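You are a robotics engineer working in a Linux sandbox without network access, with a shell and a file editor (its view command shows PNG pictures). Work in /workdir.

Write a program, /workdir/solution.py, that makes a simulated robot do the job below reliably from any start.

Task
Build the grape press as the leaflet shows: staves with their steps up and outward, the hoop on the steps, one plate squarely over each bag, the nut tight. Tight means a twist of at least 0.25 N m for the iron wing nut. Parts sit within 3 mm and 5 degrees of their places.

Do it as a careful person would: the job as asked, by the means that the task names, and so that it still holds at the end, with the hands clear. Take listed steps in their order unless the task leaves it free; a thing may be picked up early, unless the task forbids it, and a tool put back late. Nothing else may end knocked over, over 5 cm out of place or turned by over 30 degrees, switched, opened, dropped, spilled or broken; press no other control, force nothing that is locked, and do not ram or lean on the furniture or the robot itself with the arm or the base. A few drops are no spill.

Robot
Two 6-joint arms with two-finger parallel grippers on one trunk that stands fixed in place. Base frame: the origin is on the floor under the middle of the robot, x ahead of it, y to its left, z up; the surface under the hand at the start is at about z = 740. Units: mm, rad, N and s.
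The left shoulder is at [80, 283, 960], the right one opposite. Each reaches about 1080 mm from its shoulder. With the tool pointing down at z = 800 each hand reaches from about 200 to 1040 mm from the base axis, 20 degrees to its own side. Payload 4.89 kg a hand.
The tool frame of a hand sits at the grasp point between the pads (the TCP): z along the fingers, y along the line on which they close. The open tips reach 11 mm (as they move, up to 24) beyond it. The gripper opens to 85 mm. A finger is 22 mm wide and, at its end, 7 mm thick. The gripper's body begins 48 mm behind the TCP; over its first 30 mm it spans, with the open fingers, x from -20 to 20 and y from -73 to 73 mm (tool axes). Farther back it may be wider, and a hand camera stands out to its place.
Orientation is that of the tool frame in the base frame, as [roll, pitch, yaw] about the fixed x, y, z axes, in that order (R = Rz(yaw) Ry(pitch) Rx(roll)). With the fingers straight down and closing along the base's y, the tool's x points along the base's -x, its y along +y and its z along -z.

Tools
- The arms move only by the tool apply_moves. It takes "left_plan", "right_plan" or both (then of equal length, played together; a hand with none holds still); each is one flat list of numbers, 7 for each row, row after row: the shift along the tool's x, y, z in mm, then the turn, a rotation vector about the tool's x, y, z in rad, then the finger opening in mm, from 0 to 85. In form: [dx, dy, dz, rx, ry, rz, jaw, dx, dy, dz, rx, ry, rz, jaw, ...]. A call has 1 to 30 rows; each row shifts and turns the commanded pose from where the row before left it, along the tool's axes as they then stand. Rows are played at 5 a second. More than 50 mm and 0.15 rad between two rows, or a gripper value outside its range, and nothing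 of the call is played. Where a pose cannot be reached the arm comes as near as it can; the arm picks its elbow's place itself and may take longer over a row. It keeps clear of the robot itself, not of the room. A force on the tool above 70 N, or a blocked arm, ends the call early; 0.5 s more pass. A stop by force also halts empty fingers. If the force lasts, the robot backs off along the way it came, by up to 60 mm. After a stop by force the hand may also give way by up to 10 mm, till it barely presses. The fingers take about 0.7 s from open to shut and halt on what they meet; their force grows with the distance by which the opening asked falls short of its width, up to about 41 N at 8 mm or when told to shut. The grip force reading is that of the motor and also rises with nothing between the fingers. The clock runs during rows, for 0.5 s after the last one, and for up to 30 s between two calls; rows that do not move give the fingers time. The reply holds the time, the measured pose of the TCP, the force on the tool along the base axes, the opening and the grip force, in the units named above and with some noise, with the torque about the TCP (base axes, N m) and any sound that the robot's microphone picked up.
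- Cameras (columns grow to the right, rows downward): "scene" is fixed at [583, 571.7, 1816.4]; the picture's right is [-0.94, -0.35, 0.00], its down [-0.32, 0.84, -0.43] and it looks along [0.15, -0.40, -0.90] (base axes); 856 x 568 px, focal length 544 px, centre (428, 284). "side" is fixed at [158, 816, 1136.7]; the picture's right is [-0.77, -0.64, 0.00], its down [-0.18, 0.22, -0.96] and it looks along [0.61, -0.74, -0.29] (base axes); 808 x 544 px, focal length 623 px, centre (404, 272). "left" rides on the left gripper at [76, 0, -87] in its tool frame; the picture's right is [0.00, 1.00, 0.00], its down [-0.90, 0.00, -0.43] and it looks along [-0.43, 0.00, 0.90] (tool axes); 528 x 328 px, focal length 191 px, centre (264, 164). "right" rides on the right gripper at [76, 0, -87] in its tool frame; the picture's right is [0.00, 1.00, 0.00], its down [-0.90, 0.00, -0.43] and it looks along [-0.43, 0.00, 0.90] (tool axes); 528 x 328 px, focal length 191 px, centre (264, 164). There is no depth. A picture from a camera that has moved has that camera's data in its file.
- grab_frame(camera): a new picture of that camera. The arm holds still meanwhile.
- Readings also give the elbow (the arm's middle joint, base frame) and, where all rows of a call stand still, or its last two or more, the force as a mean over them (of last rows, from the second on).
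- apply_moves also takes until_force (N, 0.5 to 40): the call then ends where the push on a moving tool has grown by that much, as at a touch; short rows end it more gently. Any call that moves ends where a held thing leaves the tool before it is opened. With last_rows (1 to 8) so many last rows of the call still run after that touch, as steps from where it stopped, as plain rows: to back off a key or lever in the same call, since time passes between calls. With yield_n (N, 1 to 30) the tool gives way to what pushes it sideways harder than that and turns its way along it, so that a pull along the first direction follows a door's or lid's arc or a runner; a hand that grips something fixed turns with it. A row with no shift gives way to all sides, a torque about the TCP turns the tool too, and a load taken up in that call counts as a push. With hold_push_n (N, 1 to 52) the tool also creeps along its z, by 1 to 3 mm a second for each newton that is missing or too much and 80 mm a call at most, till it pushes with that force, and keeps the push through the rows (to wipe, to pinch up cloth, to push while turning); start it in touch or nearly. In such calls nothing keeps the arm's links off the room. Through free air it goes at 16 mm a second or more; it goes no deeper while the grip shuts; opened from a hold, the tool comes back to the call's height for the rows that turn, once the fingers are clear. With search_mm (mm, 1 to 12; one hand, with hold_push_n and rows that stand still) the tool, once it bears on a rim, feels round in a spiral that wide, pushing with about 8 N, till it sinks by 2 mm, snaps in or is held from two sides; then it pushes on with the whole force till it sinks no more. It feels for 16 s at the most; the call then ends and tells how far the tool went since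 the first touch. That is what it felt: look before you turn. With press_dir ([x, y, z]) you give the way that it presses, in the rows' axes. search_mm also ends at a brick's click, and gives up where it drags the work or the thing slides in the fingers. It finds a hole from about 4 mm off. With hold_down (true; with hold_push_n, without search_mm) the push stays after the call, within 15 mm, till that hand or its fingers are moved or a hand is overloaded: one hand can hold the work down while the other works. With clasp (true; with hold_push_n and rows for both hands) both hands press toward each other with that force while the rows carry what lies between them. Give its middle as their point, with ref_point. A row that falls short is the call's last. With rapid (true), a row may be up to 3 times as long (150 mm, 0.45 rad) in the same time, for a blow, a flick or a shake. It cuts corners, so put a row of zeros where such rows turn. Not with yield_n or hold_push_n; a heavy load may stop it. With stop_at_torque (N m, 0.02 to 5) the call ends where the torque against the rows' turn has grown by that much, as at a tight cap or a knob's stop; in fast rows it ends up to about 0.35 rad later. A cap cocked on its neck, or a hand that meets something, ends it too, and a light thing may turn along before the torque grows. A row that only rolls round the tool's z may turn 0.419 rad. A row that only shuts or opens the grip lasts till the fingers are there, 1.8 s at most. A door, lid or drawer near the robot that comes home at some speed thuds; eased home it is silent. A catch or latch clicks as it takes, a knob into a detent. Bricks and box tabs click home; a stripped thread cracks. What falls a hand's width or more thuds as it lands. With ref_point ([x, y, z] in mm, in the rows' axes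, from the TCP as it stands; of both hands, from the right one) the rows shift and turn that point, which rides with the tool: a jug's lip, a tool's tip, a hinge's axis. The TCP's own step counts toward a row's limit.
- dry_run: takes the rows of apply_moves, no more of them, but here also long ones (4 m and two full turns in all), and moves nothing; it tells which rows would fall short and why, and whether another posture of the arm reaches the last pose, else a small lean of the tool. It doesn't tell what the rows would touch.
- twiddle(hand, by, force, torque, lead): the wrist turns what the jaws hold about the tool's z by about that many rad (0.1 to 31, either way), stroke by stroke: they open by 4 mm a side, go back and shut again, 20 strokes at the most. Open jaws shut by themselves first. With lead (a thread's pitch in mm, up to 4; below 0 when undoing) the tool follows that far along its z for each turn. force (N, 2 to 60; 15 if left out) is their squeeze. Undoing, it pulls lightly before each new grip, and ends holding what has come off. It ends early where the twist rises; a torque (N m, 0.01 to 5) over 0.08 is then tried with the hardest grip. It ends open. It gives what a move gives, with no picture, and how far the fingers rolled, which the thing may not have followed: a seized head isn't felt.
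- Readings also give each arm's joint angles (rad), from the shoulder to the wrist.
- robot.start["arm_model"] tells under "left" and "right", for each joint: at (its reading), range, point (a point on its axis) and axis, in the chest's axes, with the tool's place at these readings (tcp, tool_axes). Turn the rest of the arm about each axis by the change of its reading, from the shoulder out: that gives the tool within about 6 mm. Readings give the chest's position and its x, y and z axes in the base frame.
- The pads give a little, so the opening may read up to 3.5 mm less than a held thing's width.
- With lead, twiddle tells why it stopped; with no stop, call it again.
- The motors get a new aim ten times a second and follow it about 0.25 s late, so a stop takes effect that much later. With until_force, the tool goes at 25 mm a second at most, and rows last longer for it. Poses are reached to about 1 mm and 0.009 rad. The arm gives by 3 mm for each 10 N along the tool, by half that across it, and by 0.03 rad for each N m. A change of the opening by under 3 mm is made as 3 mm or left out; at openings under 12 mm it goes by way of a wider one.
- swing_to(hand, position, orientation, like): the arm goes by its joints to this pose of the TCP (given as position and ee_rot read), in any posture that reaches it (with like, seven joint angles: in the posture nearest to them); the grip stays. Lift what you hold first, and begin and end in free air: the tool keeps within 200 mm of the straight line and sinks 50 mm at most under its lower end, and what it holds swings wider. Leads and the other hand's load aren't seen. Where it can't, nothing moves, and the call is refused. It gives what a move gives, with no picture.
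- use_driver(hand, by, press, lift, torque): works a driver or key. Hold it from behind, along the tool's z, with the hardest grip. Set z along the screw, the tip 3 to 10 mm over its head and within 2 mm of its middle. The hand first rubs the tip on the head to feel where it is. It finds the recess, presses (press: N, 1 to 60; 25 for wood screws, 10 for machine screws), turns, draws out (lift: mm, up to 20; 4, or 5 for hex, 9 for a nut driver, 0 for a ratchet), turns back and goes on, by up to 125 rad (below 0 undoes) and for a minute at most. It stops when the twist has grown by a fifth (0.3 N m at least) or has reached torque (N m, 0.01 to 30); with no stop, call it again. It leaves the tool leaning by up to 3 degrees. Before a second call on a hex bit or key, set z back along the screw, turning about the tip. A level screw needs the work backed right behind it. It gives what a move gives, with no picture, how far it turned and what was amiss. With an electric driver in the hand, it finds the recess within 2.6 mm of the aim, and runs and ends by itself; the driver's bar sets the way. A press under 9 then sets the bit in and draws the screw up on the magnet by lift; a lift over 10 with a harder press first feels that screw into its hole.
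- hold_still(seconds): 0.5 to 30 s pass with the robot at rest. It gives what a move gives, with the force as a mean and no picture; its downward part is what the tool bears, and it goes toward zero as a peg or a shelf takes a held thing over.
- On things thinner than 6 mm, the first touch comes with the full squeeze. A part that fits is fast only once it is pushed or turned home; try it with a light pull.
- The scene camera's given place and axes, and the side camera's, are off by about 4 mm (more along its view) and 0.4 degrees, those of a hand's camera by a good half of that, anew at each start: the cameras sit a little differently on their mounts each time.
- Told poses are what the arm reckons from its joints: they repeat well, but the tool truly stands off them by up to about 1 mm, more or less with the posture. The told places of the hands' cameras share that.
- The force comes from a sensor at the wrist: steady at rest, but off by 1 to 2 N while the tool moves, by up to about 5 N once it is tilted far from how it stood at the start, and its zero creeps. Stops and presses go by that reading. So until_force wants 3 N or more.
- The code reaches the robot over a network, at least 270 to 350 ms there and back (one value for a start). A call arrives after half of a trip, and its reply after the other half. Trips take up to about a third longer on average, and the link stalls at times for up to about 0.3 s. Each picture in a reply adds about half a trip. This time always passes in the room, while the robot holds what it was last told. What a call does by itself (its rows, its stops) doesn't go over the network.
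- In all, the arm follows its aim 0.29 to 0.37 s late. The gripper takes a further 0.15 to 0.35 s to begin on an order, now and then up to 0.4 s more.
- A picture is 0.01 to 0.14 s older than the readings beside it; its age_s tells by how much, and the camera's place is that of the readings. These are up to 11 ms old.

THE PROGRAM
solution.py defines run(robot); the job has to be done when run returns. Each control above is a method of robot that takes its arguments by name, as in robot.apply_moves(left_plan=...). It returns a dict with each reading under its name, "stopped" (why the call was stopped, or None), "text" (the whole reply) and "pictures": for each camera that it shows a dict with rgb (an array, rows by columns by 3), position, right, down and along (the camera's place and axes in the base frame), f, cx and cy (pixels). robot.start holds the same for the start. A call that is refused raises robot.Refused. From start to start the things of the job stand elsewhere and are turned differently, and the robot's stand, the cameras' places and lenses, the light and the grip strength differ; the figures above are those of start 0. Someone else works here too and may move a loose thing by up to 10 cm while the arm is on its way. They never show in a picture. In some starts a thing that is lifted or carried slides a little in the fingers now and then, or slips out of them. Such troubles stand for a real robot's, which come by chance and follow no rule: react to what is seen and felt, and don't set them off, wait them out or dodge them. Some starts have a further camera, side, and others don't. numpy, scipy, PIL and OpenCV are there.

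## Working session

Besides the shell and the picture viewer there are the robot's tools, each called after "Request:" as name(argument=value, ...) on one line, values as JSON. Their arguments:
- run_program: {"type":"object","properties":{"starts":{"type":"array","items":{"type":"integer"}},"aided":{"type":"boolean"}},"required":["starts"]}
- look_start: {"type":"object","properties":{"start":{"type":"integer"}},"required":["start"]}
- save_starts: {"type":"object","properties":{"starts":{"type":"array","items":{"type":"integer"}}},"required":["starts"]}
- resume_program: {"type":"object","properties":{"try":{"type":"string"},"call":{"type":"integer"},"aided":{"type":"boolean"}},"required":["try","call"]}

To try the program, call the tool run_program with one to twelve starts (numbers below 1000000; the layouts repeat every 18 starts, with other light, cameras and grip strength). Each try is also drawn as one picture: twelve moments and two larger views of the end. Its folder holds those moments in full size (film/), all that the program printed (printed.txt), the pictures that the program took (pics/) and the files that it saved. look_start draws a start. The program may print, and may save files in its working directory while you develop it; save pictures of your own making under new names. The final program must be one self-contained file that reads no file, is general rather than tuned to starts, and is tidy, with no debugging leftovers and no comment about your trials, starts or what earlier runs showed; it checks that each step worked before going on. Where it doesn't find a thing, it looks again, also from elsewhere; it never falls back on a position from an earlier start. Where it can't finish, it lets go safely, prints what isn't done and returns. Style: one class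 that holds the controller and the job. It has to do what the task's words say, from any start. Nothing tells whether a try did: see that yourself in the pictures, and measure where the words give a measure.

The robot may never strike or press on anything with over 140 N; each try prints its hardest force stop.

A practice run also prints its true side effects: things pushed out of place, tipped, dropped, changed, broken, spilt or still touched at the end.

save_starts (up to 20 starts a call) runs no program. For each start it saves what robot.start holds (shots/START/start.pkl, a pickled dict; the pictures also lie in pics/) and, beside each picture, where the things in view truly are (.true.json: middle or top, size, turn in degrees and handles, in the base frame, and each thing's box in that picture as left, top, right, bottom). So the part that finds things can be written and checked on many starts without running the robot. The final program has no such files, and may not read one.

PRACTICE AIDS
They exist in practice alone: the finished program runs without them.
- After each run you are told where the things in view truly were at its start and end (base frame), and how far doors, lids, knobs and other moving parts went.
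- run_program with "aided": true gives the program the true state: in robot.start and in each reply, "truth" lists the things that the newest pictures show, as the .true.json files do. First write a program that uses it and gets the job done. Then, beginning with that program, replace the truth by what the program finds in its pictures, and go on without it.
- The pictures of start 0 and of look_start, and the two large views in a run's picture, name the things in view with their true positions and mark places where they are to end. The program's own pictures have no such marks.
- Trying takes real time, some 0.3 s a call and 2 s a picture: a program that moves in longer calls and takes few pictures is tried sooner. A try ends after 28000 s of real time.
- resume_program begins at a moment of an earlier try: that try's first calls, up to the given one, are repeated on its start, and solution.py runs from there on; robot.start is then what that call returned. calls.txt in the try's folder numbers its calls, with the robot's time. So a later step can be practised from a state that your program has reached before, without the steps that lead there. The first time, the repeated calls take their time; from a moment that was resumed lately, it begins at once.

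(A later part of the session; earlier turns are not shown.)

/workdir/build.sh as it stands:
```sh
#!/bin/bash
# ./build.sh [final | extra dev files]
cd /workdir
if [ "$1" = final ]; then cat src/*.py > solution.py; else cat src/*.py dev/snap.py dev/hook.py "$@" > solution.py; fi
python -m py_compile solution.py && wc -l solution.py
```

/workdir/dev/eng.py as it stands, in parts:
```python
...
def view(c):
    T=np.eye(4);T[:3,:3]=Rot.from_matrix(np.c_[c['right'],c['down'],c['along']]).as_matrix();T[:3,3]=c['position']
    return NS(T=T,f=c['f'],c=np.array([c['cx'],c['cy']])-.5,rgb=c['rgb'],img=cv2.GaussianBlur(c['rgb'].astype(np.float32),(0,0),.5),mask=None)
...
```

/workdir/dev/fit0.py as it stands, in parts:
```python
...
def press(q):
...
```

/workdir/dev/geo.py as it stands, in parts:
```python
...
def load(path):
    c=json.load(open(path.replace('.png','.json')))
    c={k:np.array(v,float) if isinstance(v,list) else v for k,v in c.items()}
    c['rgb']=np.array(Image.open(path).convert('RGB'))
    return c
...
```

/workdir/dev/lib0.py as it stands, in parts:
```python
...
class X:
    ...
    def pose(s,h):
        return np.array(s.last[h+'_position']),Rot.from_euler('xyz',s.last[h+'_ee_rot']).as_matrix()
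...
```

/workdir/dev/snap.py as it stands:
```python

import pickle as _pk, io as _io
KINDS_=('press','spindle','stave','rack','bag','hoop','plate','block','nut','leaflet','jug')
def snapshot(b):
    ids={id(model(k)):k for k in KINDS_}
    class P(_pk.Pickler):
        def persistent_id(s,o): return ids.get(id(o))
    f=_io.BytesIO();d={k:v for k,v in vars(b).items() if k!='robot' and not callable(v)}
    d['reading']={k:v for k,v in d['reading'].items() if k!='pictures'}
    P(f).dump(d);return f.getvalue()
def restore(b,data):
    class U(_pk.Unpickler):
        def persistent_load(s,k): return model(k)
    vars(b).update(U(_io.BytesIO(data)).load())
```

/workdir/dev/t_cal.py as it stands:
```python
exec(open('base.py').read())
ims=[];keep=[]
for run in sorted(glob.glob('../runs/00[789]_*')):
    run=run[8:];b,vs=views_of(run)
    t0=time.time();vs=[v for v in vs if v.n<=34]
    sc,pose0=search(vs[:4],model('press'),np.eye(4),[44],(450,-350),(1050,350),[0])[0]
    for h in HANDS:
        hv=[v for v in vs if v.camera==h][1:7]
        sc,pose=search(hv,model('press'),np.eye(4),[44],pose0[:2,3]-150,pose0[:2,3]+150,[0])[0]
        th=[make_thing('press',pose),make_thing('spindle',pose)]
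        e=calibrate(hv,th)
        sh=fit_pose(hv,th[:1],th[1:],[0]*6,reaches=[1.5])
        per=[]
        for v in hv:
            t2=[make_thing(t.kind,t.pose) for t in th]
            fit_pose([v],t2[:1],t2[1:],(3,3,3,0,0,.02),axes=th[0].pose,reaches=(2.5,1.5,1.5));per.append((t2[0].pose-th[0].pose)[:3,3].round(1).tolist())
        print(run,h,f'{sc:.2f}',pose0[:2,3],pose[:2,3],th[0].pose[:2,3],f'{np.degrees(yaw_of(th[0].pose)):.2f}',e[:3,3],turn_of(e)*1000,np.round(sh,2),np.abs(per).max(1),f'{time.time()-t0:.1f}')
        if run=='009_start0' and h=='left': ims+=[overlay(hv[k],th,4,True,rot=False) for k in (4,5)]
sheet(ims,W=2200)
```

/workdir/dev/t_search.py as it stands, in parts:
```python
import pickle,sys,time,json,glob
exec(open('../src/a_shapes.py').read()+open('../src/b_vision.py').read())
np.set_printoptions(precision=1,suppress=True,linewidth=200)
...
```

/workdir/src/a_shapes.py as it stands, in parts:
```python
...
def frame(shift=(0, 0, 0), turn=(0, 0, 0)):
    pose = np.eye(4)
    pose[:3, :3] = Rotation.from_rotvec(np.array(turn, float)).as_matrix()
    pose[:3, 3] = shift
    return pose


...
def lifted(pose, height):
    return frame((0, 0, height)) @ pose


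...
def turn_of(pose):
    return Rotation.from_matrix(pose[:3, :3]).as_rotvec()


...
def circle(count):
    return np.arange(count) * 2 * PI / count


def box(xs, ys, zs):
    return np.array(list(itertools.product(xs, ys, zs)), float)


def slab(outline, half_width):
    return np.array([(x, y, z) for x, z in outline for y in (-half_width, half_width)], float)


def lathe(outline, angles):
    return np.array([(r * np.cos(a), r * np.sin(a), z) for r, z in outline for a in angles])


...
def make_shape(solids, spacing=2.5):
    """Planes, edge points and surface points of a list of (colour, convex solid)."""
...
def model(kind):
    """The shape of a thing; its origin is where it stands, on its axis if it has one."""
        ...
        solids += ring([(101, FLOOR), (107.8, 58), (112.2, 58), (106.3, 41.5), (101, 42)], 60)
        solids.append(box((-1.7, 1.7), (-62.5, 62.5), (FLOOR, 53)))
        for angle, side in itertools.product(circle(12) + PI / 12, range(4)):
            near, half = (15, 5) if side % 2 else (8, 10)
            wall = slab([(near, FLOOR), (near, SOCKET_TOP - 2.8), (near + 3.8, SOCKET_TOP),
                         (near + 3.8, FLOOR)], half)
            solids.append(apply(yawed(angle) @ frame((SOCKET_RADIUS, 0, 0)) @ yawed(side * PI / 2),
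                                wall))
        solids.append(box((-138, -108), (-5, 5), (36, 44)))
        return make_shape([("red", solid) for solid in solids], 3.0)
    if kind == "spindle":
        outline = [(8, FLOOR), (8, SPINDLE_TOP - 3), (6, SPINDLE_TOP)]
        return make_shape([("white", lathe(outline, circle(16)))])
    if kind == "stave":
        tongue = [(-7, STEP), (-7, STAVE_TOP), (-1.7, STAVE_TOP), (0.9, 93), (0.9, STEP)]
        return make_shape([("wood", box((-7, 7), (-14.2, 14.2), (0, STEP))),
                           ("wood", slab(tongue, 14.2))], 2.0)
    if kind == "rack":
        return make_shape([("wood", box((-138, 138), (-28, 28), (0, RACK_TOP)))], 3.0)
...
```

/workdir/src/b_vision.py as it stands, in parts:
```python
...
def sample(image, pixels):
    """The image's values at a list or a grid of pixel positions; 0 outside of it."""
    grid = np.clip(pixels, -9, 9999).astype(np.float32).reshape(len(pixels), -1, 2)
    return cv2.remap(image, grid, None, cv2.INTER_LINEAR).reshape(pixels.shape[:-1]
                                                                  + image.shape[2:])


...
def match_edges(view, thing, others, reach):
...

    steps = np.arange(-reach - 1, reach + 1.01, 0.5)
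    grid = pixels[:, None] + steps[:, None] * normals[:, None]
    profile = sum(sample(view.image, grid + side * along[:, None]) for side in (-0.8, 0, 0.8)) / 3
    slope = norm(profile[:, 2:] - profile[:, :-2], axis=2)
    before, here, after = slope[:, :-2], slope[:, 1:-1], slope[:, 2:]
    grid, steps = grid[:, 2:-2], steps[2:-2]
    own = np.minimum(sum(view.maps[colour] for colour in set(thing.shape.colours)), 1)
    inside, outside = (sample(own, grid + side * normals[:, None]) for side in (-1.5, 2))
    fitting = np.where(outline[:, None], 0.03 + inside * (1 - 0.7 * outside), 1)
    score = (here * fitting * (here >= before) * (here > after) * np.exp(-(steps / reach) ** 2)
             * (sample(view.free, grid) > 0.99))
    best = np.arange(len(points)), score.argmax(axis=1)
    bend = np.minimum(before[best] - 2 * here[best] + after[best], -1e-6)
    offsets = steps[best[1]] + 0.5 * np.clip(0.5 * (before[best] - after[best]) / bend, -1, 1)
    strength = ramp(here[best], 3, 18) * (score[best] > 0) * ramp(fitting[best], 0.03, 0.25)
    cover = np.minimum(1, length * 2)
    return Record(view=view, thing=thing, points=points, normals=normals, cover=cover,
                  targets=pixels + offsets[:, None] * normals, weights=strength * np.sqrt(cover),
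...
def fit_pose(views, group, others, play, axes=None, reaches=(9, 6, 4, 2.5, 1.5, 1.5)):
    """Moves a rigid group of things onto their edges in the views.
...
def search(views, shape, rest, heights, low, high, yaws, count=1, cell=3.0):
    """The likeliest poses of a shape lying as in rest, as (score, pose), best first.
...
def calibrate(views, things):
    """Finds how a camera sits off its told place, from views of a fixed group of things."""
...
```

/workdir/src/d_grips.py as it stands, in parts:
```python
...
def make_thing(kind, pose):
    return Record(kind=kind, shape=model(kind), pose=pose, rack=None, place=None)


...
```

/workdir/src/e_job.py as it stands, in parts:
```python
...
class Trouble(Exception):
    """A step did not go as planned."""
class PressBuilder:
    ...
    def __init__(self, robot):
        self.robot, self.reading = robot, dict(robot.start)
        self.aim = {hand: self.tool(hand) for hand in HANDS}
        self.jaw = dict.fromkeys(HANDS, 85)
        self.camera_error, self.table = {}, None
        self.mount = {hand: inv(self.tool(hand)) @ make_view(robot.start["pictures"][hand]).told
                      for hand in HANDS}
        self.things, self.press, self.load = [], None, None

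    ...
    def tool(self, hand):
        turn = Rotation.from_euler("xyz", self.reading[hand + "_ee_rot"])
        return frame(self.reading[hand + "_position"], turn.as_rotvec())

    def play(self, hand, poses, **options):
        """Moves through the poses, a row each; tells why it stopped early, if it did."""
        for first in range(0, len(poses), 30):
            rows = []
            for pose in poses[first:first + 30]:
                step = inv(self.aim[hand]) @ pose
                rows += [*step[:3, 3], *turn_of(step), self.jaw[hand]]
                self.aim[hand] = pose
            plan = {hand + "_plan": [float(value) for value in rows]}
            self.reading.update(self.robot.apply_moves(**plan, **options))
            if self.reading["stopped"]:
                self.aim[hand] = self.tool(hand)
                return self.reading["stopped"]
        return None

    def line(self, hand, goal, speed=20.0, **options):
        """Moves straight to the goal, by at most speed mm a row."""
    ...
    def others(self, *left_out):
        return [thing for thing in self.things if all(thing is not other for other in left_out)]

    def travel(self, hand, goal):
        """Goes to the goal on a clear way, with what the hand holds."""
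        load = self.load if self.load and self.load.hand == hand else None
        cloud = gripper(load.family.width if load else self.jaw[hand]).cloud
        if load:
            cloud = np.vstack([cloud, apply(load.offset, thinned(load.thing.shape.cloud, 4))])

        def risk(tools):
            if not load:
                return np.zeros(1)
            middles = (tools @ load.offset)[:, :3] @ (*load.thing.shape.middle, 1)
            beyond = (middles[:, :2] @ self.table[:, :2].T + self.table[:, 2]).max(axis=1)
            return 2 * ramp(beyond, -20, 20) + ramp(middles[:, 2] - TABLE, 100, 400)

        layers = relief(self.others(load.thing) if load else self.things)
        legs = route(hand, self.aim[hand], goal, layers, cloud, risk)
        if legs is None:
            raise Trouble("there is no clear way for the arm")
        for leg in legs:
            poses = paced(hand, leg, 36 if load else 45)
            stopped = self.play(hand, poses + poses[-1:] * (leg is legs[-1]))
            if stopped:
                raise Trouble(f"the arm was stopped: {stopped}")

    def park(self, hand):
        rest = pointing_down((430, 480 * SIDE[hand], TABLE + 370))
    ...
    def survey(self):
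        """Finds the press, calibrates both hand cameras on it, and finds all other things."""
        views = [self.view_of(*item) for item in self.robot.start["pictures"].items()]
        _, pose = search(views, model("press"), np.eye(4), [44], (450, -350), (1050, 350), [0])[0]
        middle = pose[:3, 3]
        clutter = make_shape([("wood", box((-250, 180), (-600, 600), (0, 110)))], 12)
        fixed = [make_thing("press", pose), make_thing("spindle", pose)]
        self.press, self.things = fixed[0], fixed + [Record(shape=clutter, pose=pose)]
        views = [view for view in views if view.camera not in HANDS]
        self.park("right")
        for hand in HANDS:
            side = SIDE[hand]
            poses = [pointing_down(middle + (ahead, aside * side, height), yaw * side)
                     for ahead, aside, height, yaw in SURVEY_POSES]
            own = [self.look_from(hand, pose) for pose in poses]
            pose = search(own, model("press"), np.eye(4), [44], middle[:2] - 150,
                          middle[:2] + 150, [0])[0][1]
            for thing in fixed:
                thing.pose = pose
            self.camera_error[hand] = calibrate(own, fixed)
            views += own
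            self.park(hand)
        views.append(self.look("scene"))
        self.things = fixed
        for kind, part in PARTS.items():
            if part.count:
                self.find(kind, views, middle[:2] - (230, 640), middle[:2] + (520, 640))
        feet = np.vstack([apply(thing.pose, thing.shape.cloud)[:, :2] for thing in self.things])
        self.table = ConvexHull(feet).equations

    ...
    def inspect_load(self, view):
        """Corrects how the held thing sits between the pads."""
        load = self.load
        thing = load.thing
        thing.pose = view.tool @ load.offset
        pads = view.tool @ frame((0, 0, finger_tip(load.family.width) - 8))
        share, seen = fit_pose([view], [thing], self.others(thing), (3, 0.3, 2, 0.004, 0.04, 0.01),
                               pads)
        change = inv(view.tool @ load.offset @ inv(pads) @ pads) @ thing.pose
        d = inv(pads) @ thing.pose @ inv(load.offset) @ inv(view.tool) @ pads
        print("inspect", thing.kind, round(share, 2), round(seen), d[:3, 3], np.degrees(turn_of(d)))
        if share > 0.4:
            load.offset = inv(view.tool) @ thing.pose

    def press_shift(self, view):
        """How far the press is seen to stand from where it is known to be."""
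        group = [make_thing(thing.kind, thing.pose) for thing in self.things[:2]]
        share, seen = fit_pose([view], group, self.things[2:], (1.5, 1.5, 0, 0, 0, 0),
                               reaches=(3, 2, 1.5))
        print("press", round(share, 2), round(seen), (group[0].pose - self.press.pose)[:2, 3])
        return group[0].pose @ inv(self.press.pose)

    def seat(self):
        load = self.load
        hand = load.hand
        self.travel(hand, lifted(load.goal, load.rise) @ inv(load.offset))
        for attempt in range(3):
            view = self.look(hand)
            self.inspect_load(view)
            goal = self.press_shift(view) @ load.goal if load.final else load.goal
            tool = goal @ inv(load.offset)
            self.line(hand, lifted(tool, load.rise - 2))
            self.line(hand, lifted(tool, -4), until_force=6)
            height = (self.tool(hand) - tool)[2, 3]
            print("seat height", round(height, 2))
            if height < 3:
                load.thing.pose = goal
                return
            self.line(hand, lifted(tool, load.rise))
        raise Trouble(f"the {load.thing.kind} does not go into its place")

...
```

View /workdir/pics/m.png

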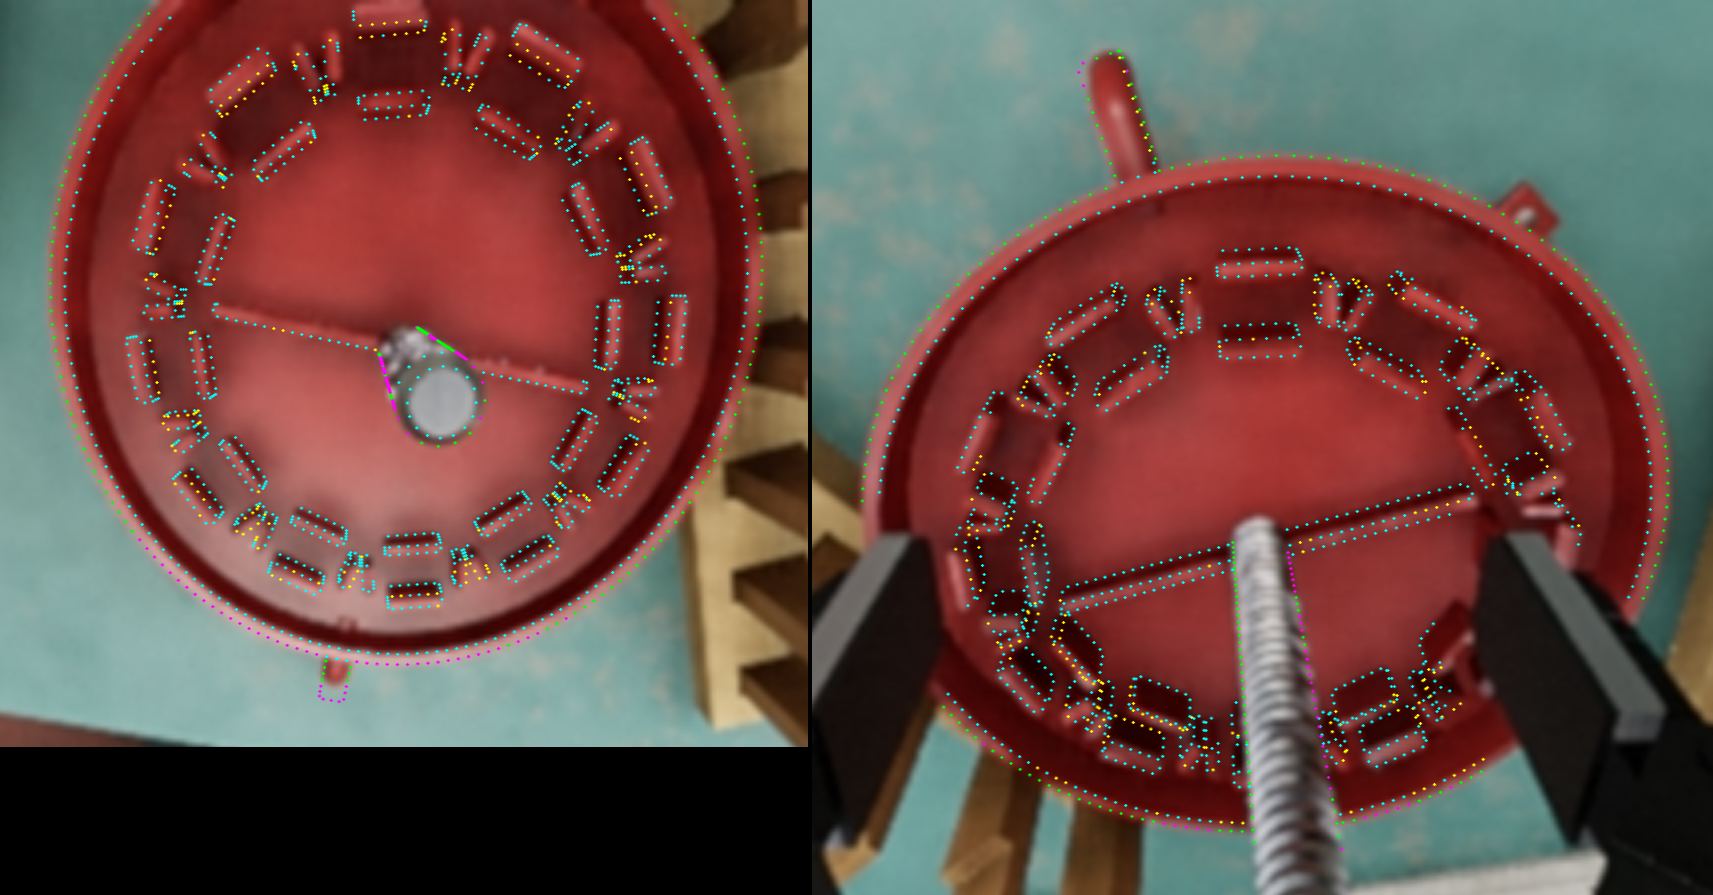

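```bash
cd /workdir && python - <<'EOF'
p='src/b_vision.py';s=open(p).read()
s=s.replace('''    inside, outside = (sample(own, grid + side * normals[:, None]) for side in (-1.5, 2))
    fitting = np.where(outline[:, None], 0.03 + inside * (1 - 0.7 * outside), 1)
''','''    inside, outside = (sample(np.dstack([own, view.maps["table"]]), grid + side * normals[:, None]).T
                       for side in (-1.5, 2))
    border = np.maximum(inside[0] * (1 - 0.7 * outside[0]), 0.4 * (1 - inside[1]) * outside[1])
    fitting = np.where(outline[:, None], 0.03 + border.T, 1)
''')
open(p,'w').write(s)
p='src/a_shapes.py';s=open(p).read()
s=s.replace("solids.append(box((-138, -108), (-5, 5), (36, 44)))","solids.append(slab([(-106, 44), (-106, 35), (-135, 21), (-138, 29)], 4.5))")
s=s.replace('''    if kind == "spindle":''','''    if kind == "rim":
        return make_shape([("red", lathe([(112.2, 56), (112.2, 58)], circle(60)))], 4.0)
    if kind == "spindle":''')
open(p,'w').write(s)
EOF
cd dev; python - <<'EOF'
s=open('t_cal.py').read()
s=s.replace("search(vs[:4],model('press'),np.eye(4),[44]","search(vs[:4],model('rim'),np.eye(4),[57]").replace("search(hv,model('press'),np.eye(4),[44]","search(hv,model('rim'),np.eye(4),[57]")
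s=s.replace("        th=[make_thing('press',pose)","        rim=make_thing('rim',pose);fit_pose(hv,[rim],[],(20,20,0,0,0,0),reaches=(16,12,8,5));p1=pose;pose=rim.pose\n        th=[make_thing('press',pose)").replace("pose0[:2,3],pose[:2,3],th","pose0[:2,3],p1[:2,3],pose[:2,3].round(1),th")
open('t_cal.py','w').write(s)
EOF
python t_cal.py
```

```text
007_start0 left 0.98 [750.  -2.] [750.   1.] [750.6   0.3] [749.66  -0.12] -0.02 [-0.96 -0.2   0.73] [1.03 1.47 4.16] [   0.8  1034.13] [0.1 0.5 0.2 0.1 0.1 0.1] 2.1
007_start0 right 0.96 [750.  -2.] [750.  -2.] [750.6  -0.9] [750.16  -0.98] -0.16 [-0.01  0.88 -3.24] [ 0.32 -3.28  1.63] [   0.77 1037.04] [0.3 0.3 0.1 0.1 0.  0.1] 3.8
008_start1 left 0.92 [804. 103.] [804. 100.] [803.1 102.7] [800.74 100.76] 0.02 [-1.95 -1.98  1.4 ] [-3.01 -4.56 -1.73] [   0.83 1033.26] [0.3 0.5 0.2 0.1 0.  0.1] 1.8
008_start1 right 0.93 [804. 103.] [798. 100.] [799.5  99.2] [800.35 100.48] 0.13 [ 0.43  2.83 -1.71] [-0.92  2.1  -4.3 ] [   0.78 1041.25] [0.5 1.4 0.2 0.2 0.2 0.2] 3.5
008_start11 left 1.00 [798. -53.] [801. -50.] [801.9 -49.2] [800.11 -50.3 ] -0.07 [-1.5   1.11  1.35] [2.07 2.13 1.36] [   0.86 1056.7 ] [0.1 0.4 0.2 0.2 0.1 0.1] 1.8
008_start11 right 0.97 [798. -53.] [798. -50.] [800.2 -49.7] [798.99 -50.21] 0.05 [ 0.07 -0.85 -0.93] [ 1.3  -2.37  3.66] [   0.89 1038.54] [1.1 0.4 0.2 0.1 0.1 0.2] 3.6
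008_start13 left 0.92 [648.  46.] [654.  49.] [653.3  50.1] [650.88  49.96] 0.00 [-0.14 -2.06  1.76] [ 5.04 -2.3  -2.06] [   0.83 1030.33] [0.4 0.3 0.1 0.2 0.1 0.1] 1.7
008_start13 right 0.92 [648.  46.] [648.  49.] [650.1  48.8] [649.71  49.56] -0.05 [ 1.84  1.06 -2.56] [-0.41 -1.07 -4.54] [   0.87 1038.91] [0.5 0.4 0.2 0.1 0.2 0.3] 3.4
008_start16 left 0.96 [651.  -2.] [651.   1.] [650.6   1.1] [649.98  -0.01] 0.00 [-1.35  0.92 -1.64] [ 0.16 -0.97  5.25] [   0.69 1034.1 ] [0.5 0.3 0.3 0.  0.1 0.2] 1.7
008_start16 right 0.95 [651.  -2.] [651.  -2.] [653.4   0.2] [650.13  -0.22] 0.01 [-0.98 -2.12 -3.39] [ 0.1   0.49 -2.82] [   0.87 1037.09] [0.1 0.3 0.1 0.2 0.1 0.1] 3.3
008_start2 left 0.96 [651.  97.] [648. 100.] [650.4 100. ] [649.97  99.37] -0.01 [-0.62  0.93 -1.74] [-0.55 -1.28 -2.14] [   0.82 1047.86] [0.2 0.6 0.4 0.1 0.1 0. ] 1.7
008_start2 right 0.95 [651.  97.] [651.  97.] [652.4  98. ] [649.89  99.62] 0.00 [ 1.92 -0.17 -2.93] [0.39 2.69 5.76] [   0.75 1043.13] [0.6 0.8 0.2 0.2 0.1 0. ] 3.4
008_start5 left 0.94 [651.   1.] [651.  -2.] [652.   -0.4] [649.96  -0.46] -0.14 [-0.44 -0.93  3.14] [ 2.6  -2.97  4.47] [   0.87 1041.55] [0.2 0.2 0.2 0.1 0.1 0.1] 1.7
008_start5 right 0.92 [651.   1.] [651.   1.] [651.3   0.7] [648.8   -0.11] 0.01 [ 0.94 -3.52  1.6 ] [ 0.38 -4.59 -6.34] [   0.86 1039.52] [0.7 0.1 0.1 0.1 0.1 0.1] 3.3
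008_start6 left 0.98 [651.  49.] [651.  49.] [653.5  49.9] [650.12  50.02] 0.01 [-1.44 -0.82  5.6 ] [-0.8   3.82  2.93] [   0.87 1031.9 ] [0.2 0.6 0.1 0.3 0.1 0.2] 1.7
008_start6 right 1.00 [651.  49.] [651.  52.] [651.5  50.9] [649.14  49.97] 0.10 [ 0.59 -3.04  0.84] [ 0.62 -2.21  0.26] [   0.82 1032.87] [0.5 0.4 0.2 0.3 0.2 0.3] 3.3
008_start9 left 0.98 [702. -95.] [ 699. -101.] [700.7 -98.8] [ 699.86 -100.44] -0.02 [-0.33  3.12  2.75] [ 3.91  0.74 -0.03] [   0.87 1039.89] [0.2 0.2 0.3 0.2 0.2 0.3] 1.7
008_start9 right 0.93 [702. -95.] [702. -98.] [700.1 -97.9] [ 700.16 -100.18] -0.02 [-4.32 -1.79  4.63] [-0.31 -0.61 -0.65] [   0.83 1042.31] [0.2 0.1 0.1 0.2 0.2 0.1] 3.3
009_start0 left 0.98 [750.  -2.] [750.  -2.] [750.6   0.1] [749.68  -0.29] -0.03 [-0.89 -0.11  0.59] [1.68 1.32 3.83] [   0.8  1032.98] [0.2 0.5 0.  0.2 0.  0.1] 1.7
009_start0 right 0.96 [750.  -2.] [750.  -2.] [750.5  -0.9] [750.18  -0.9 ] -0.14 [-0.13  0.88 -3.21] [ 0.07 -2.71  1.39] [   0.78 1040.94] [0.5 0.6 0.2 0.3 0.1 0.2] 3.4
009_start2 left 0.96 [651.  97.] [648. 100.] [650.5 100.3] [650.1   99.65] -0.01 [-0.3   0.79 -1.74] [-0.75 -2.44 -3.18] [   0.83 1045.8 ] [0.1 0.4 0.2 0.1 0.1 0.1] 1.7
009_start2 right 0.95 [651.  97.] [651.  97.] [652.4  98. ] [649.89  99.57] 0.01 [ 2.03 -0.5  -2.92] [-0.27  2.42  5.52] [   0.76 1044.32] [0.6 0.9 0.1 0.1 0.2 0.2] 3.4
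```

```bash
cd /workdir && python - <<'EOF'
p='src/e_job.py';s=open(p).read()
s=s.replace('''            if self.reading["stopped"]:
                self.aim[hand] = self.tool(hand)
                return self.reading["stopped"]
        return None
''','''            if self.reading["stopped"] or "hold_push_n" in options:
                self.resume(hand)
                return self.reading["stopped"]
        return None

    def resume(self, hand):
        """Brings the tracked aim, which rows only shift, in line with where the hand rests."""
        off = inv(self.aim[hand]) @ self.tool(hand)
        shift, turn = off[:3, 3], turn_of(off)
        self.aim[hand] = self.aim[hand] @ frame(shift * (1 if norm(shift) > 1.2 else 0.5),
                                                turn * (1 if norm(turn) > 0.014 else 0.2))
''')
s=s.replace('''                raise Trouble(f"the arm was stopped: {stopped}")
''','''                raise Trouble(f"the arm was stopped: {stopped}")
        self.resume(hand)
''')
s=s.replace('''        _, pose = search(views, model("press"), np.eye(4), [44], (450, -350), (1050, 350), [0])[0]''','''        _, pose = search(views, model("rim"), np.eye(4), [57], (450, -350), (1050, 350), [0])[0]''')
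s=s.replace('''search(own, model("press"), np.eye(4), [44], middle''','''search(own, model("rim"), np.eye(4), [57], middle''')
s=s.replace('''            self.camera_error[hand] = calibrate(own, fixed)
''','''            self.camera_error[hand] = calibrate(own, fixed)
            self.press_for[hand] = self.press.pose
''')
s=s.replace("self.camera_error, self.table = {}, None","self.camera_error, self.press_for, self.table = {}, {}, None")
s=s.replace('''        share, seen = fit_pose([view], [thing], self.others(thing), (3, 0.3, 2, 0.004, 0.04, 0.01),
                               pads)
        change = inv(view.tool @ load.offset @ inv(pads) @ pads) @ thing.pose
''','''        share, seen = fit_pose([view], [thing], self.others(thing), (0.4, 0.03, 0.4, 0.0005, 0.01, 0.002),
                               pads)
''')
s=s.replace('''        group = [make_thing(thing.kind, thing.pose) for thing in self.things[:2]]
        share, seen = fit_pose([view], group, self.things[2:], (1.5, 1.5, 0, 0, 0, 0),
                               reaches=(3, 2, 1.5))
        print("press", round(share, 2), round(seen), (group[0].pose - self.press.pose)[:2, 3])''','''        group = [make_thing(thing.kind, self.press_for[view.camera]) for thing in self.things[:2]]
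        share, seen = fit_pose([view], group, self.things[2:], (0.15, 0.15, 0, 0, 0, 0),
                               reaches=(2.5, 1.5))
        print("press", round(share, 2), round(seen), (group[0].pose - self.press_for[view.camera])[:2, 3])''')
s=s.replace('''            self.line(hand, lifted(tool, -4), until_force=6)
            height = (self.tool(hand) - tool)[2, 3]
            print("seat height", round(height, 2))
            if height < 3:
''','''            miss = (self.tool(hand) @ load.offset - goal)[:3, 3] * (0.7, 0.7, 0)
            self.play(hand, [frame(-miss) @ self.aim[hand]])
            self.line(hand, frame(-miss) @ lifted(tool, -10), until_force=13 if load.thing.kind == "stave" else 8)
            height = (self.tool(hand) - tool)[2, 3]
            print("seat height", round(height, 2), "miss", miss, "end", (inv(goal) @ self.tool(hand) @ load.offset)[:3, 3])
            if height < 5:
''')
open(p,'w').write(s)
EOF
./build.sh
```

```text
1177 solution.py
```

Request:
run_program(starts=[0,2,9,16], aided=true)

```text
start 0: the program ran to its end; ended at 93 s after 32 calls; force stops 0; side effects: none; picture: runs/011_start0/film.png
truly, at the start (base frame, mm): stave middle [689.0, 220.0, 796.0], turned 165.0 degrees; stave middle [733.0, 208.0, 796.0], turned 165.0 degrees; stave middle [778.0, 196.0, 796.0], turned 165.0 degrees; stave middle [822.0, 183.0, 796.0], turned 165.0 degrees; stave middle [867.0, 171.0, 796.0], turned 165.0 degrees; stave middle [911.0, 159.0, 796.0], turned 165.0 degrees; stave middle [650.0, -191.0, 796.0], turned -154.0 degrees; stave middle [691.0, -170.0, 796.0], turned -154.0 degrees; stave middle [732.0, -150.0, 796.0], turned -154.0 degrees; stave middle [774.0, -129.0, 796.0], turned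 -154.0 degrees; stave middle [815.0, -109.0, 796.0], turned -154.0 degrees; stave middle [856.0, -88.0, 796.0], turned -154.0 degrees; iron hoop middle [768.0, 419.0, 748.0], turned -21.0 degrees; grape bag middle [587.0, 307.0, 765.0], turned 79.0 degrees; half plate middle [878.0, -325.0, 759.0], turned -21.0 degrees; grape bag middle [656.0, -400.0, 765.0], turned -96.0 degrees
truly, at the end (base frame, mm): stave middle [689.0, 220.0, 796.0], turned 165.0 degrees; stave middle [733.0, 208.0, 796.0], turned 165.0 degrees; stave middle [778.0, 196.0, 796.0], turned 165.0 degrees; stave middle [822.0, 183.0, 796.0], turned 165.0 degrees; stave middle [867.0, 171.0, 796.0], turned 165.0 degrees; stave middle [911.0, 159.0, 796.0], turned 165.0 degrees; stave middle [650.0, -191.0, 796.0], turned -154.0 degrees; stave middle [691.0, -170.0, 796.0], turned -154.0 degrees; stave middle [732.0, -150.0, 796.0], turned -154.0 degrees; stave middle [774.0, -129.0, 796.0], turned -154.0 degrees; stave middle [815.0, -109.0, 796.0], turned -154.0 degrees; stave middle [856.0, -88.0, 796.0], turned -154.0 degrees; iron hoop middle [768.0, 419.0, 748.0], turned -21.0 degrees; grape bag middle [603.0, 362.0, 765.0], turned 83.0 degrees; half plate middle [878.0, -325.0, 759.0], turned -21.0 degrees; grape bag middle [656.0, -400.0, 765.0], turned -96.0 degrees

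start 2: the program ran to its end; ended at 752 s after 330 calls; force stops 0; side effects: none; picture: runs/011_start2/film.png
truly, at the start (base frame, mm): stave middle [554.0, 306.0, 796.0], turned 177.0 degrees; stave middle [600.0, 304.0, 796.0], turned 177.0 degrees; stave middle [646.0, 302.0, 796.0], turned 177.0 degrees; stave middle [692.0, 300.0, 796.0], turned 177.0 degrees; stave middle [738.0, 298.0, 796.0], turned 177.0 degrees; stave middle [784.0, 296.0, 796.0], turned 177.0 degrees; stave middle [511.0, -67.0, 796.0], turned -174.0 degrees; stave middle [557.0, -62.0, 796.0], turned -174.0 degrees; stave middle [603.0, -56.0, 796.0], turned -174.0 degrees; stave middle [649.0, -51.0, 796.0], turned -174.0 degrees; stave middle [694.0, -46.0, 796.0], turned -174.0 degrees; stave middle [740.0, -41.0, 796.0], turned -174.0 degrees; iron hoop middle [730.0, 471.0, 748.0], turned 93.0 degrees; grape bag middle [487.0, 131.0, 765.0], turned -92.0 degrees; half plate middle [730.0, -226.0, 759.0], turned -102.0 degrees; grape bag middle [502.0, -236.0, 765.0], turned -78.0 degrees
truly, at the end (base frame, mm): stave middle [630.0, 173.0, 835.0], turned 106.0 degrees; stave middle [577.0, 80.0, 835.0], turned -165.0 degrees; stave middle [577.0, 120.0, 835.0], turned 165.0 degrees; stave middle [724.0, 119.0, 835.0], turned 16.0 degrees; stave middle [704.0, 154.0, 835.0], turned 46.0 degrees; stave middle [670.0, 173.0, 835.0], turned 75.0 degrees; stave middle [631.0, 26.0, 835.0], turned -105.0 degrees; stave middle [596.0, 46.0, 835.0], turned -135.0 degrees; stave middle [596.0, 154.0, 835.0], turned 135.0 degrees; stave middle [670.0, 27.0, 835.0], turned -75.0 degrees; stave middle [704.0, 46.0, 835.0], turned -45.0 degrees; stave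 middle [724.0, 80.0, 835.0], turned -15.0 degrees; iron hoop middle [650.0, 99.0, 872.0], turned 90.0 degrees; grape bag middle [611.0, 101.0, 810.0], turned 88.0 degrees; half plate middle [684.0, 100.0, 854.0], turned -90.0 degrees; grape bag middle [690.0, 101.0, 810.0], turned -90.0 degrees

start 9: the program ran to its end; ended at 170 s after 71 calls; force stops 0; side effects: press bag0 is still touched; picture: runs/011_start9/film.png
truly, at the start (base frame, mm): stave middle [610.0, 124.0, 796.0], turned -174.0 degrees; stave middle [655.0, 129.0, 796.0], turned -174.0 degrees; stave middle [701.0, 133.0, 796.0], turned -174.0 degrees; stave middle [747.0, 138.0, 796.0], turned -174.0 degrees; stave middle [793.0, 143.0, 796.0], turned -174.0 degrees; stave middle [838.0, 148.0, 796.0], turned -174.0 degrees; stave middle [546.0, -248.0, 796.0], turned -178.0 degrees; stave middle [592.0, -246.0, 796.0], turned -178.0 degrees; stave middle [638.0, -245.0, 796.0], turned -178.0 degrees; stave middle [684.0, -243.0, 796.0], turned -178.0 degrees; stave middle [730.0, -242.0, 796.0], turned -178.0 degrees; stave middle [776.0, -240.0, 796.0], turned -178.0 degrees; iron hoop middle [806.0, 309.0, 748.0], turned -162.0 degrees; grape bag middle [593.0, 259.0, 765.0], turned 32.0 degrees; half plate middle [663.0, -399.0, 759.0], turned -108.0 degrees; grape bag middle [562.0, -378.0, 765.0], turned -87.0 degrees
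truly, at the end (base frame, mm): stave middle [610.0, 124.0, 796.0], turned -174.0 degrees; stave middle [655.0, 129.0, 796.0], turned -174.0 degrees; stave middle [701.0, 133.0, 796.0], turned -174.0 degrees; stave middle [747.0, 138.0, 796.0], turned -174.0 degrees; stave middle [793.0, 143.0, 796.0], turned -174.0 degrees; stave middle [838.0, 148.0, 796.0], turned -174.0 degrees; stave middle [546.0, -248.0, 796.0], turned -178.0 degrees; stave middle [592.0, -246.0, 796.0], turned -178.0 degrees; stave middle [638.0, -245.0, 796.0], turned -178.0 degrees; stave middle [684.0, -243.0, 796.0], turned -178.0 degrees; stave middle [730.0, -242.0, 796.0], turned -178.0 degrees; stave middle [776.0, -240.0, 796.0], turned -178.0 degrees; iron hoop middle [806.0, 309.0, 748.0], turned -162.0 degrees; grape bag middle [663.0, -103.0, 810.0], turned 103.0 degrees; half plate middle [663.0, -399.0, 759.0], turned -108.0 degrees; grape bag middle [740.0, -100.0, 810.0], turned -90.0 degrees

start 16: the program ran to its end; ended at 747 s after 325 calls; force stops 0; side effects: none; picture: runs/011_start16/film.png
truly, at the start (base frame, mm): stave middle [575.0, 169.0, 796.0], turned -180.0 degrees; stave middle [621.0, 170.0, 796.0], turned -180.0 degrees; stave middle [667.0, 170.0, 796.0], turned -180.0 degrees; stave middle [713.0, 170.0, 796.0], turned -180.0 degrees; stave middle [759.0, 170.0, 796.0], turned -180.0 degrees; stave middle [805.0, 170.0, 796.0], turned -180.0 degrees; stave middle [540.0, -161.0, 796.0], turned -168.0 degrees; stave middle [585.0, -152.0, 796.0], turned -168.0 degrees; stave middle [630.0, -143.0, 796.0], turned -168.0 degrees; stave middle [675.0, -133.0, 796.0], turned -168.0 degrees; stave middle [720.0, -124.0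, 796.0], turned -168.0 degrees; stave middle [765.0, -114.0, 796.0], turned -168.0 degrees; iron hoop middle [703.0, 444.0, 748.0], turned 152.0 degrees; grape bag middle [505.0, 251.0, 765.0], turned -82.0 degrees; half plate middle [537.0, -284.0, 759.0], turned -88.0 degrees; grape bag middle [505.0, -447.0, 765.0], turned -72.0 degrees
truly, at the end (base frame, mm): stave middle [670.0, 74.0, 835.0], turned 75.0 degrees; stave middle [577.0, -20.0, 835.0], turned -165.0 degrees; stave middle [576.0, 20.0, 835.0], turned 165.0 degrees; stave middle [704.0, 54.0, 835.0], turned 45.0 degrees; stave middle [723.0, 19.0, 835.0], turned 15.0 degrees; stave middle [631.0, 74.0, 835.0], turned 105.0 degrees; stave middle [631.0, -74.0, 835.0], turned -105.0 degrees; stave middle [596.0, -54.0, 835.0], turned -135.0 degrees; stave middle [596.0, 54.0, 835.0], turned 135.0 degrees; stave middle [670.0, -74.0, 835.0], turned -75.0 degrees; stave middle [704.0, -54.0, 835.0], turned -45.0 degrees; stave middle [724.0, -20.0, 835.0], turned -15.0 degrees; iron hoop middle [650.0, -1.0, 871.0], turned 90.0 degrees; grape bag middle [610.0, -1.0, 810.0], turned 90.0 degrees; half plate middle [684.0, 0.0, 854.0], turned -90.0 degrees; grape bag middle [690.0, 0.0, 810.0], turned -90.0 degrees
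```

```bash
cd /workdir; grep -v '^#' runs/011_start2/printed.txt | grep -v '^ *$' | grep -v '^====' | cut -c1-170; echo; grep -v '^ *$' runs/011_start9/printed.txt | tail -42 | cut -c1-210 | head -28
```

```text
MOVE bag right [ 462.95 -243.61  740.  ] [649.89  99.91 785.  ] w 43 grip [ 39.7  -28.62  40.83] [-0.    0.59 -0.81] cam [-0.    0.81  0.59] cost 3.64 True
confirm bag 0.81 98 [0.69 0.  ]
inspect bag 0.65 69 [ 0.25  0.   -0.23] [0.   0.43 0.  ]
press 0.65 207 [0.03 0.33]
seat height 0.47 miss [0.36 0.5  0.  ] end [-0.2   0.52  0.72]
confirm bag 0.67 98 [0.58 0.01]
MOVE bag left [446.57 132.26 740.  ] [649.89  99.91 785.  ] w 43 grip [39.7  28.62 40.83] [-0.   -0.59 -0.81] cam [-0.   -0.81  0.59] cost 3.9 True
confirm bag 0.79 99 [1.13 0.  ]
inspect bag 0.6 70 [0.45 0.   0.15] [-0.    0.34  0.03]
press 0.73 218 [-0.1   0.38]
seat height 1.0 miss [0.3  0.27 0.  ] end [-0.22  0.66  1.2 ]
confirm bag 0.72 100 [0.91 0.02]
MOVE stave right [739.66 -40.71 746.  ] [723.79  80.13 785.  ] w 8 grip [ -3.    -0.   103.75] [ 0.  0. -1.] cam [-0. -1. -0.] cost 0.58 True
confirm stave 0.83 87 [0.59 0.  ]
inspect stave 0.68 76 [0.01 0.01 0.04] [-0.01  0.28  0.04]
press 0.8 254 [-0.14 -0.11]
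seat height 0.06 miss [-0.28  0.34  0.  ] end [ 0.43 -0.27  0.07]
confirm stave 0.81 94 [0.32 0.  ]
MOVE stave left [691.94 299.59 746.  ] [723.78 119.73 785.  ] w 8 grip [ -3.     0.   103.75] [ 0. -0. -1.] cam [-0.  1. -0.] cost 0.7 True
confirm stave 0.75 85 [0.43 0.  ]
inspect stave 0.84 77 [ 0.11 -0.01  0.04] [ 0.01  0.45 -0.03]
press 0.84 249 [0.07 0.05]
seat height 3.26 miss [0.08 0.41 0.  ] end [0.29 0.57 3.26]
confirm stave 0.81 91 [0.57 0.02]
MOVE stave right [694.55 -45.95 746.  ] [704.    45.83 785.  ] w 8 grip [ -3.    -0.   103.75] [ 0.  0. -1.] cam [-0. -1. -0.] cost 0.68 True
confirm stave 0.85 86 [0.42 0.  ]
inspect stave 0.83 78 [ 0.08  0.   -0.04] [-0.    0.27  0.01]
press 0.85 258 [-0.44  0.1 ]
seat height 0.04 miss [ 0.25 -0.69  0.  ] end [ 0.09 -0.27  0.05]
confirm stave 0.74 93 [1.   0.01]
MOVE stave left [737.9  297.84 746.  ] [703.97 154.01 785.  ] w 8 grip [ -3.     0.   103.75] [ 0. -0. -1.] cam [-0.  1. -0.] cost 0.56 True
confirm stave 0.82 86 [0.61 0.  ]
inspect stave 0.82 77 [-0.22 -0.01 -0.03] [ 0.01  0.02 -0.03]
press 0.79 252 [-0.13 -0.23]
seat height 0.13 miss [0.56 1.02 0.  ] end [0.46 0.36 0.16]
confirm stave 0.83 92 [0.56 0.01]
MOVE stave right [648.44 -50.97 746.  ] [669.71  26.02 785.  ] w 8 grip [ -3.    -0.   103.75] [ 0.  0. -1.] cam [-0. -1. -0.] cost 0.65 True
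confirm stave 0.85 87 [0.2 0. ]
inspect stave 0.79 75 [-0.04  0.01  0.03] [-0.01 -0.01  0.04]
press 0.82 255 [-0.19  0.07]
seat height -0.03 miss [ 0.11 -0.22  0.  ] end [-0.36  0.16 -0.03]
confirm stave 0.73 93 [0.89 0.01]
MOVE stave left [784.12 295.23 746.  ] [669.67 173.8  785.  ] w 8 grip [ -3.     0.   103.75] [ 0. -0. -1.] cam [-0.  1. -0.] cost 0.43 True
confirm stave 0.8 86 [0.21 0.  ]
inspect stave 0.84 77 [-0.03 -0.01  0.01] [ 0.    0.04 -0.02]
press 0.76 246 [ 0.02 -0.17]
seat height -0.01 miss [-0.59  0.38  0.  ] end [0.34 0.08 0.01]
confirm stave 0.83 93 [0.4  0.01]
MOVE stave right [511.32 -66.34 746.  ] [630.11  26.01 785.  ] w 8 grip [ -3.    -0.   103.75] [ 0.  0. -1.] cam [-0. -1. -0.] cost 0.51 True
confirm stave 0.85 87 [0.22 0.  ]
inspect stave 0.77 77 [-0.01  0.01  0.01] [-0.01  0.21  0.04]
press 0.79 234 [ 0.31 -0.08]
seat height 0.29 miss [-0.23 -0.04  0.  ] end [-0.47 -0.54  0.3 ]
confirm stave 0.81 93 [0.93 0.02]
MOVE stave left [554.49 305.99 746.  ] [630.07 173.79 785.  ] w 8 grip [ -3.    -0.   103.75] [ 0.  0. -1.] cam [-0. -1. -0.] cost 0.5 True
confirm stave 0.85 85 [0.37 0.  ]
inspect stave 0.74 52 [0.06 0.   0.15] [-0.   -0.27  0.01]
press 0.8 209 [-0.24 -0.05]
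seat height 0.15 miss [-0.18  0.79  0.  ] end [-0.27  0.03  0.16]
confirm stave 0.74 72 [0.45 0.02]
MOVE stave right [556.88 -61.3  746.  ] [595.81  45.8  785.  ] w 8 grip [ -3.    -0.   103.75] [ 0.  0. -1.] cam [-0. -1. -0.] cost 0.48 True
confirm stave 0.85 87 [0.26 0.  ]
inspect stave 0.69 77 [-0.02  0.01 -0.  ] [-0.01  0.21  0.03]
press 0.69 216 [0.07 0.04]
seat height 0.0 miss [-0.28  0.17  0.  ] end [-0.94 -0.53  0.  ]
confirm stave 0.75 93 [0.69 0.02]
MOVE stave right [602.78 -56.3  746.  ] [595.78 153.99 785.  ] w 8 grip [ -3.     0.   103.75] [ 0. -0. -1.] cam [-0.  1. -0.] cost 0.41 True
confirm stave 0.82 87 [0.47 0.  ]
inspect stave 0.83 77 [ 0.36 -0.01  0.13] [ 0.    0.54 -0.02]
press 0.7 215 [ 0.05 -0.17]
seat height 2.37 miss [ 0.09 -0.36  0.  ] end [-0.1   0.17  2.37]
confirm stave 0.79 93 [0.4  0.02]
MOVE stave left [600.08 304.09 746.  ] [576.    80.09 785.  ] w 8 grip [ -3.    -0.   103.75] [ 0.  0. -1.] cam [-0. -1. -0.] cost 0.49 True
confirm stave 0.79 85 [0.08 0.  ]
inspect stave 0.77 75 [0.04 0.01 0.1 ] [-0.   -0.07  0.02]
press 0.76 212 [ 0.11 -0.05]
seat height -0.2 miss [-0.48  0.51  0.  ] end [-0.33  0.37 -0.21]
confirm stave 0.77 92 [0.23 0.02]
MOVE stave left [646.   301.77 746.  ] [575.99 119.69 785.  ] w 8 grip [ -3.    -0.   103.75] [ 0.  0. -1.] cam [-0. -1. -0.] cost 0.35 True
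confirm stave 0.76 86 [1.54 0.02]
inspect stave 0.61 50 [-0.16  0.01  0.  ] [-0.   -0.26  0.03]
press 0.77 214 [-0.01 -0.15]
seat height 0.0 miss [-0.91  0.07  0.  ] end [-1.17  1.19 -0.02]
confirm stave 0.75 70 [1.22 0.02]
MOVE hoop left [730.11 470.51 740.  ] [649.89  99.91 863.  ] w 5 grip [   0.   -100.43   27.48] [-0.    0.21 -0.98] cam [-0.    0.98  0.21] cost 1.66 True
confirm hoop 0.93 242 [0.54 0.  ]
inspect hoop 0.66 195 [ 0.07 -0.01 -0.23] [ 0.01  0.03 -0.16]
press 0.69 128 [-0.16 -0.09]
seat height -0.16 miss [-0.19 -0.14  0.  ] end [ 0.02 -0.65  0.69]
confirm hoop 0.61 148 [0.56 0.  ]
MOVE plate right [ 697.07 -218.93  740.  ] [649.89  99.91 835.  ] w 16 grip [ 34.2  -18.63  52.61] [ 0.    0.41 -0.91] cam [-0.   -0.91 -0.41] cost 2.61 True
confirm plate 0.84 126 [0.33 0.  ]
inspect plate 0.78 97 [ 0.22 -0.    0.31] [ 0.   -0.   -0.05]
press 0.67 90 [-0.09 -0.01]
seat height -0.47 miss [-0.06 -0.34  0.  ] end [ 0.2  -0.71 -0.49]
confirm plate 0.62 54 [0.95 0.  ]
MOVE plate right [901.04 -16.4  740.  ] [649.89  99.91 835.  ] w 16 grip [34.2  18.63 52.61] [ 0.   -0.41 -0.91] cam [-0.    0.91 -0.41] cost 2.68 True
confirm plate 0.79 132 [0.22 0.01]
inspect plate 0.67 97 [0.03 0.01 0.34] [-0.01 -0.04  0.03]
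press 0.76 87 [ 0.26 -0.06]
seat height -0.43 miss [-0.14  0.06  0.  ] end [-0.36 -0.47 -0.42]
confirm plate 0.72 52 [0.2  0.01]
MOVE block right [ 875.92 -230.72  740.  ] [649.89  99.91 872.5 ] w 39 grip [ 0.   0.  35.5] [-0. -0. -1.] cam [ 0.87  0.5  -0.  ] cost 0.34 True
confirm block 0.77 111 [0.98 0.  ]
inspect block 0.76 96 [-0.1   0.01 -0.2 ] [-0.   -0.12  0.  ]
press 0.85 85 [ 0.05 -0.06]
seat height 0.8 miss [-0.46  0.16  0.  ] end [0.61 0.18 0.8 ]
confirm block 0.37 100 [0.89 0.  ]
real time 952 cpu 30

inspect bag 0.0 64 [ 0.04 -0.    0.04] [-0.   -0.01  0.  ]
press 0.67 227 [0.14 0.08]
#58 t153 l n3 [663.4 -72.1 864.7] F [1.5, 1.3, 53.2] w 33.1 28.3   
#59 t155 l n1 [662.1 -71.3 856.5] F [1.5, -1.0, -2.1] w 26.5 27.9   
#60 t156 l n4 [662.3 -71.3 856.4] F [1.1, -0.9, -1.5] w 26.5 27.7 {'until_force': 8} stopped in row 2 (left hand): the force on the tool changed by as much as was asked; the commanded pose now lies on the row's
seat height 29.7 miss [ 1.92 -1.19  0.  ] end [-2.03  0.67 30.5 ]
#61 t157 l n2 [661.6 -71.5 856.7] F [3.4, -2.8, 8.6] w 26.5 27.2   
#62 grab_frame left
inspect bag 0.1 64 [-0.02 -0.   -0.02] [ 0. -0.  0.]
press 0.66 225 [ 0.19 -0.02]
#63 t160 l n2 [661.8 -71.5 856.6] F [1.6, -2.1, 13.4] w 26.5 27.6   
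#64 t161 l n1 [661.1 -71.3 856.5] F [4.8, -1.8, 12.5] w 26.5 28.1   
#65 t162 l n4 [661.3 -71.3 856.6] F [3.5, -2.9, -1.7] w 26.5 28.0 {'until_force': 8} stopped in row 2 (left hand): the force on the tool changed by as much as was asked; the commanded pose now lies on the row's
seat height 29.9 miss [ 1.1  -0.25  0.  ] end [-0.99  0.28 30.5 ]
#66 t164 l n2 [661.4 -71.6 856.7] F [8.9, -2.7, 8.3] w 26.5 28.2   
#67 grab_frame left
inspect bag 0.14 64 [-0.01 -0.   -0.05] [ 0.    0.05 -0.01]
press 0.67 225 [0.17 0.04]
#68 t166 l n2 [661.4 -71.6 856.6] F [7.8, -2.6, 11.8] w 26.5 27.7   
#69 t167 l n1 [661.1 -71.5 856.7] F [9.2, -3.6, 11.4] w 26.5 28.2   
#70 t168 l n4 [661.1 -71.6 856.7] F [2.3, -1.6, -1.5] w 26.5 27.6 {'until_force': 8} stopped in row 2 (left hand): the force on the tool changed by as much as was asked; the commanded pose now lies on the row's
seat height 30.0 miss [0.86 0.06 0.  ] end [-0.98  0.15 30.43]
#71 t170 l n2 [661.4 -71.6 856.6] F [0.4, -0.6, 9.5] w 26.5 27.8   
Traceback (most recent call last):
  File "solution.py", line 1172, in run
    try: (globals().get('dev_run') or _run)(spy)
         ~~~~~~~~~~~~~~~~~~~~~~~~~~~~~~~~~~^^^^^
  File "solution.py", line 1116, in run
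```

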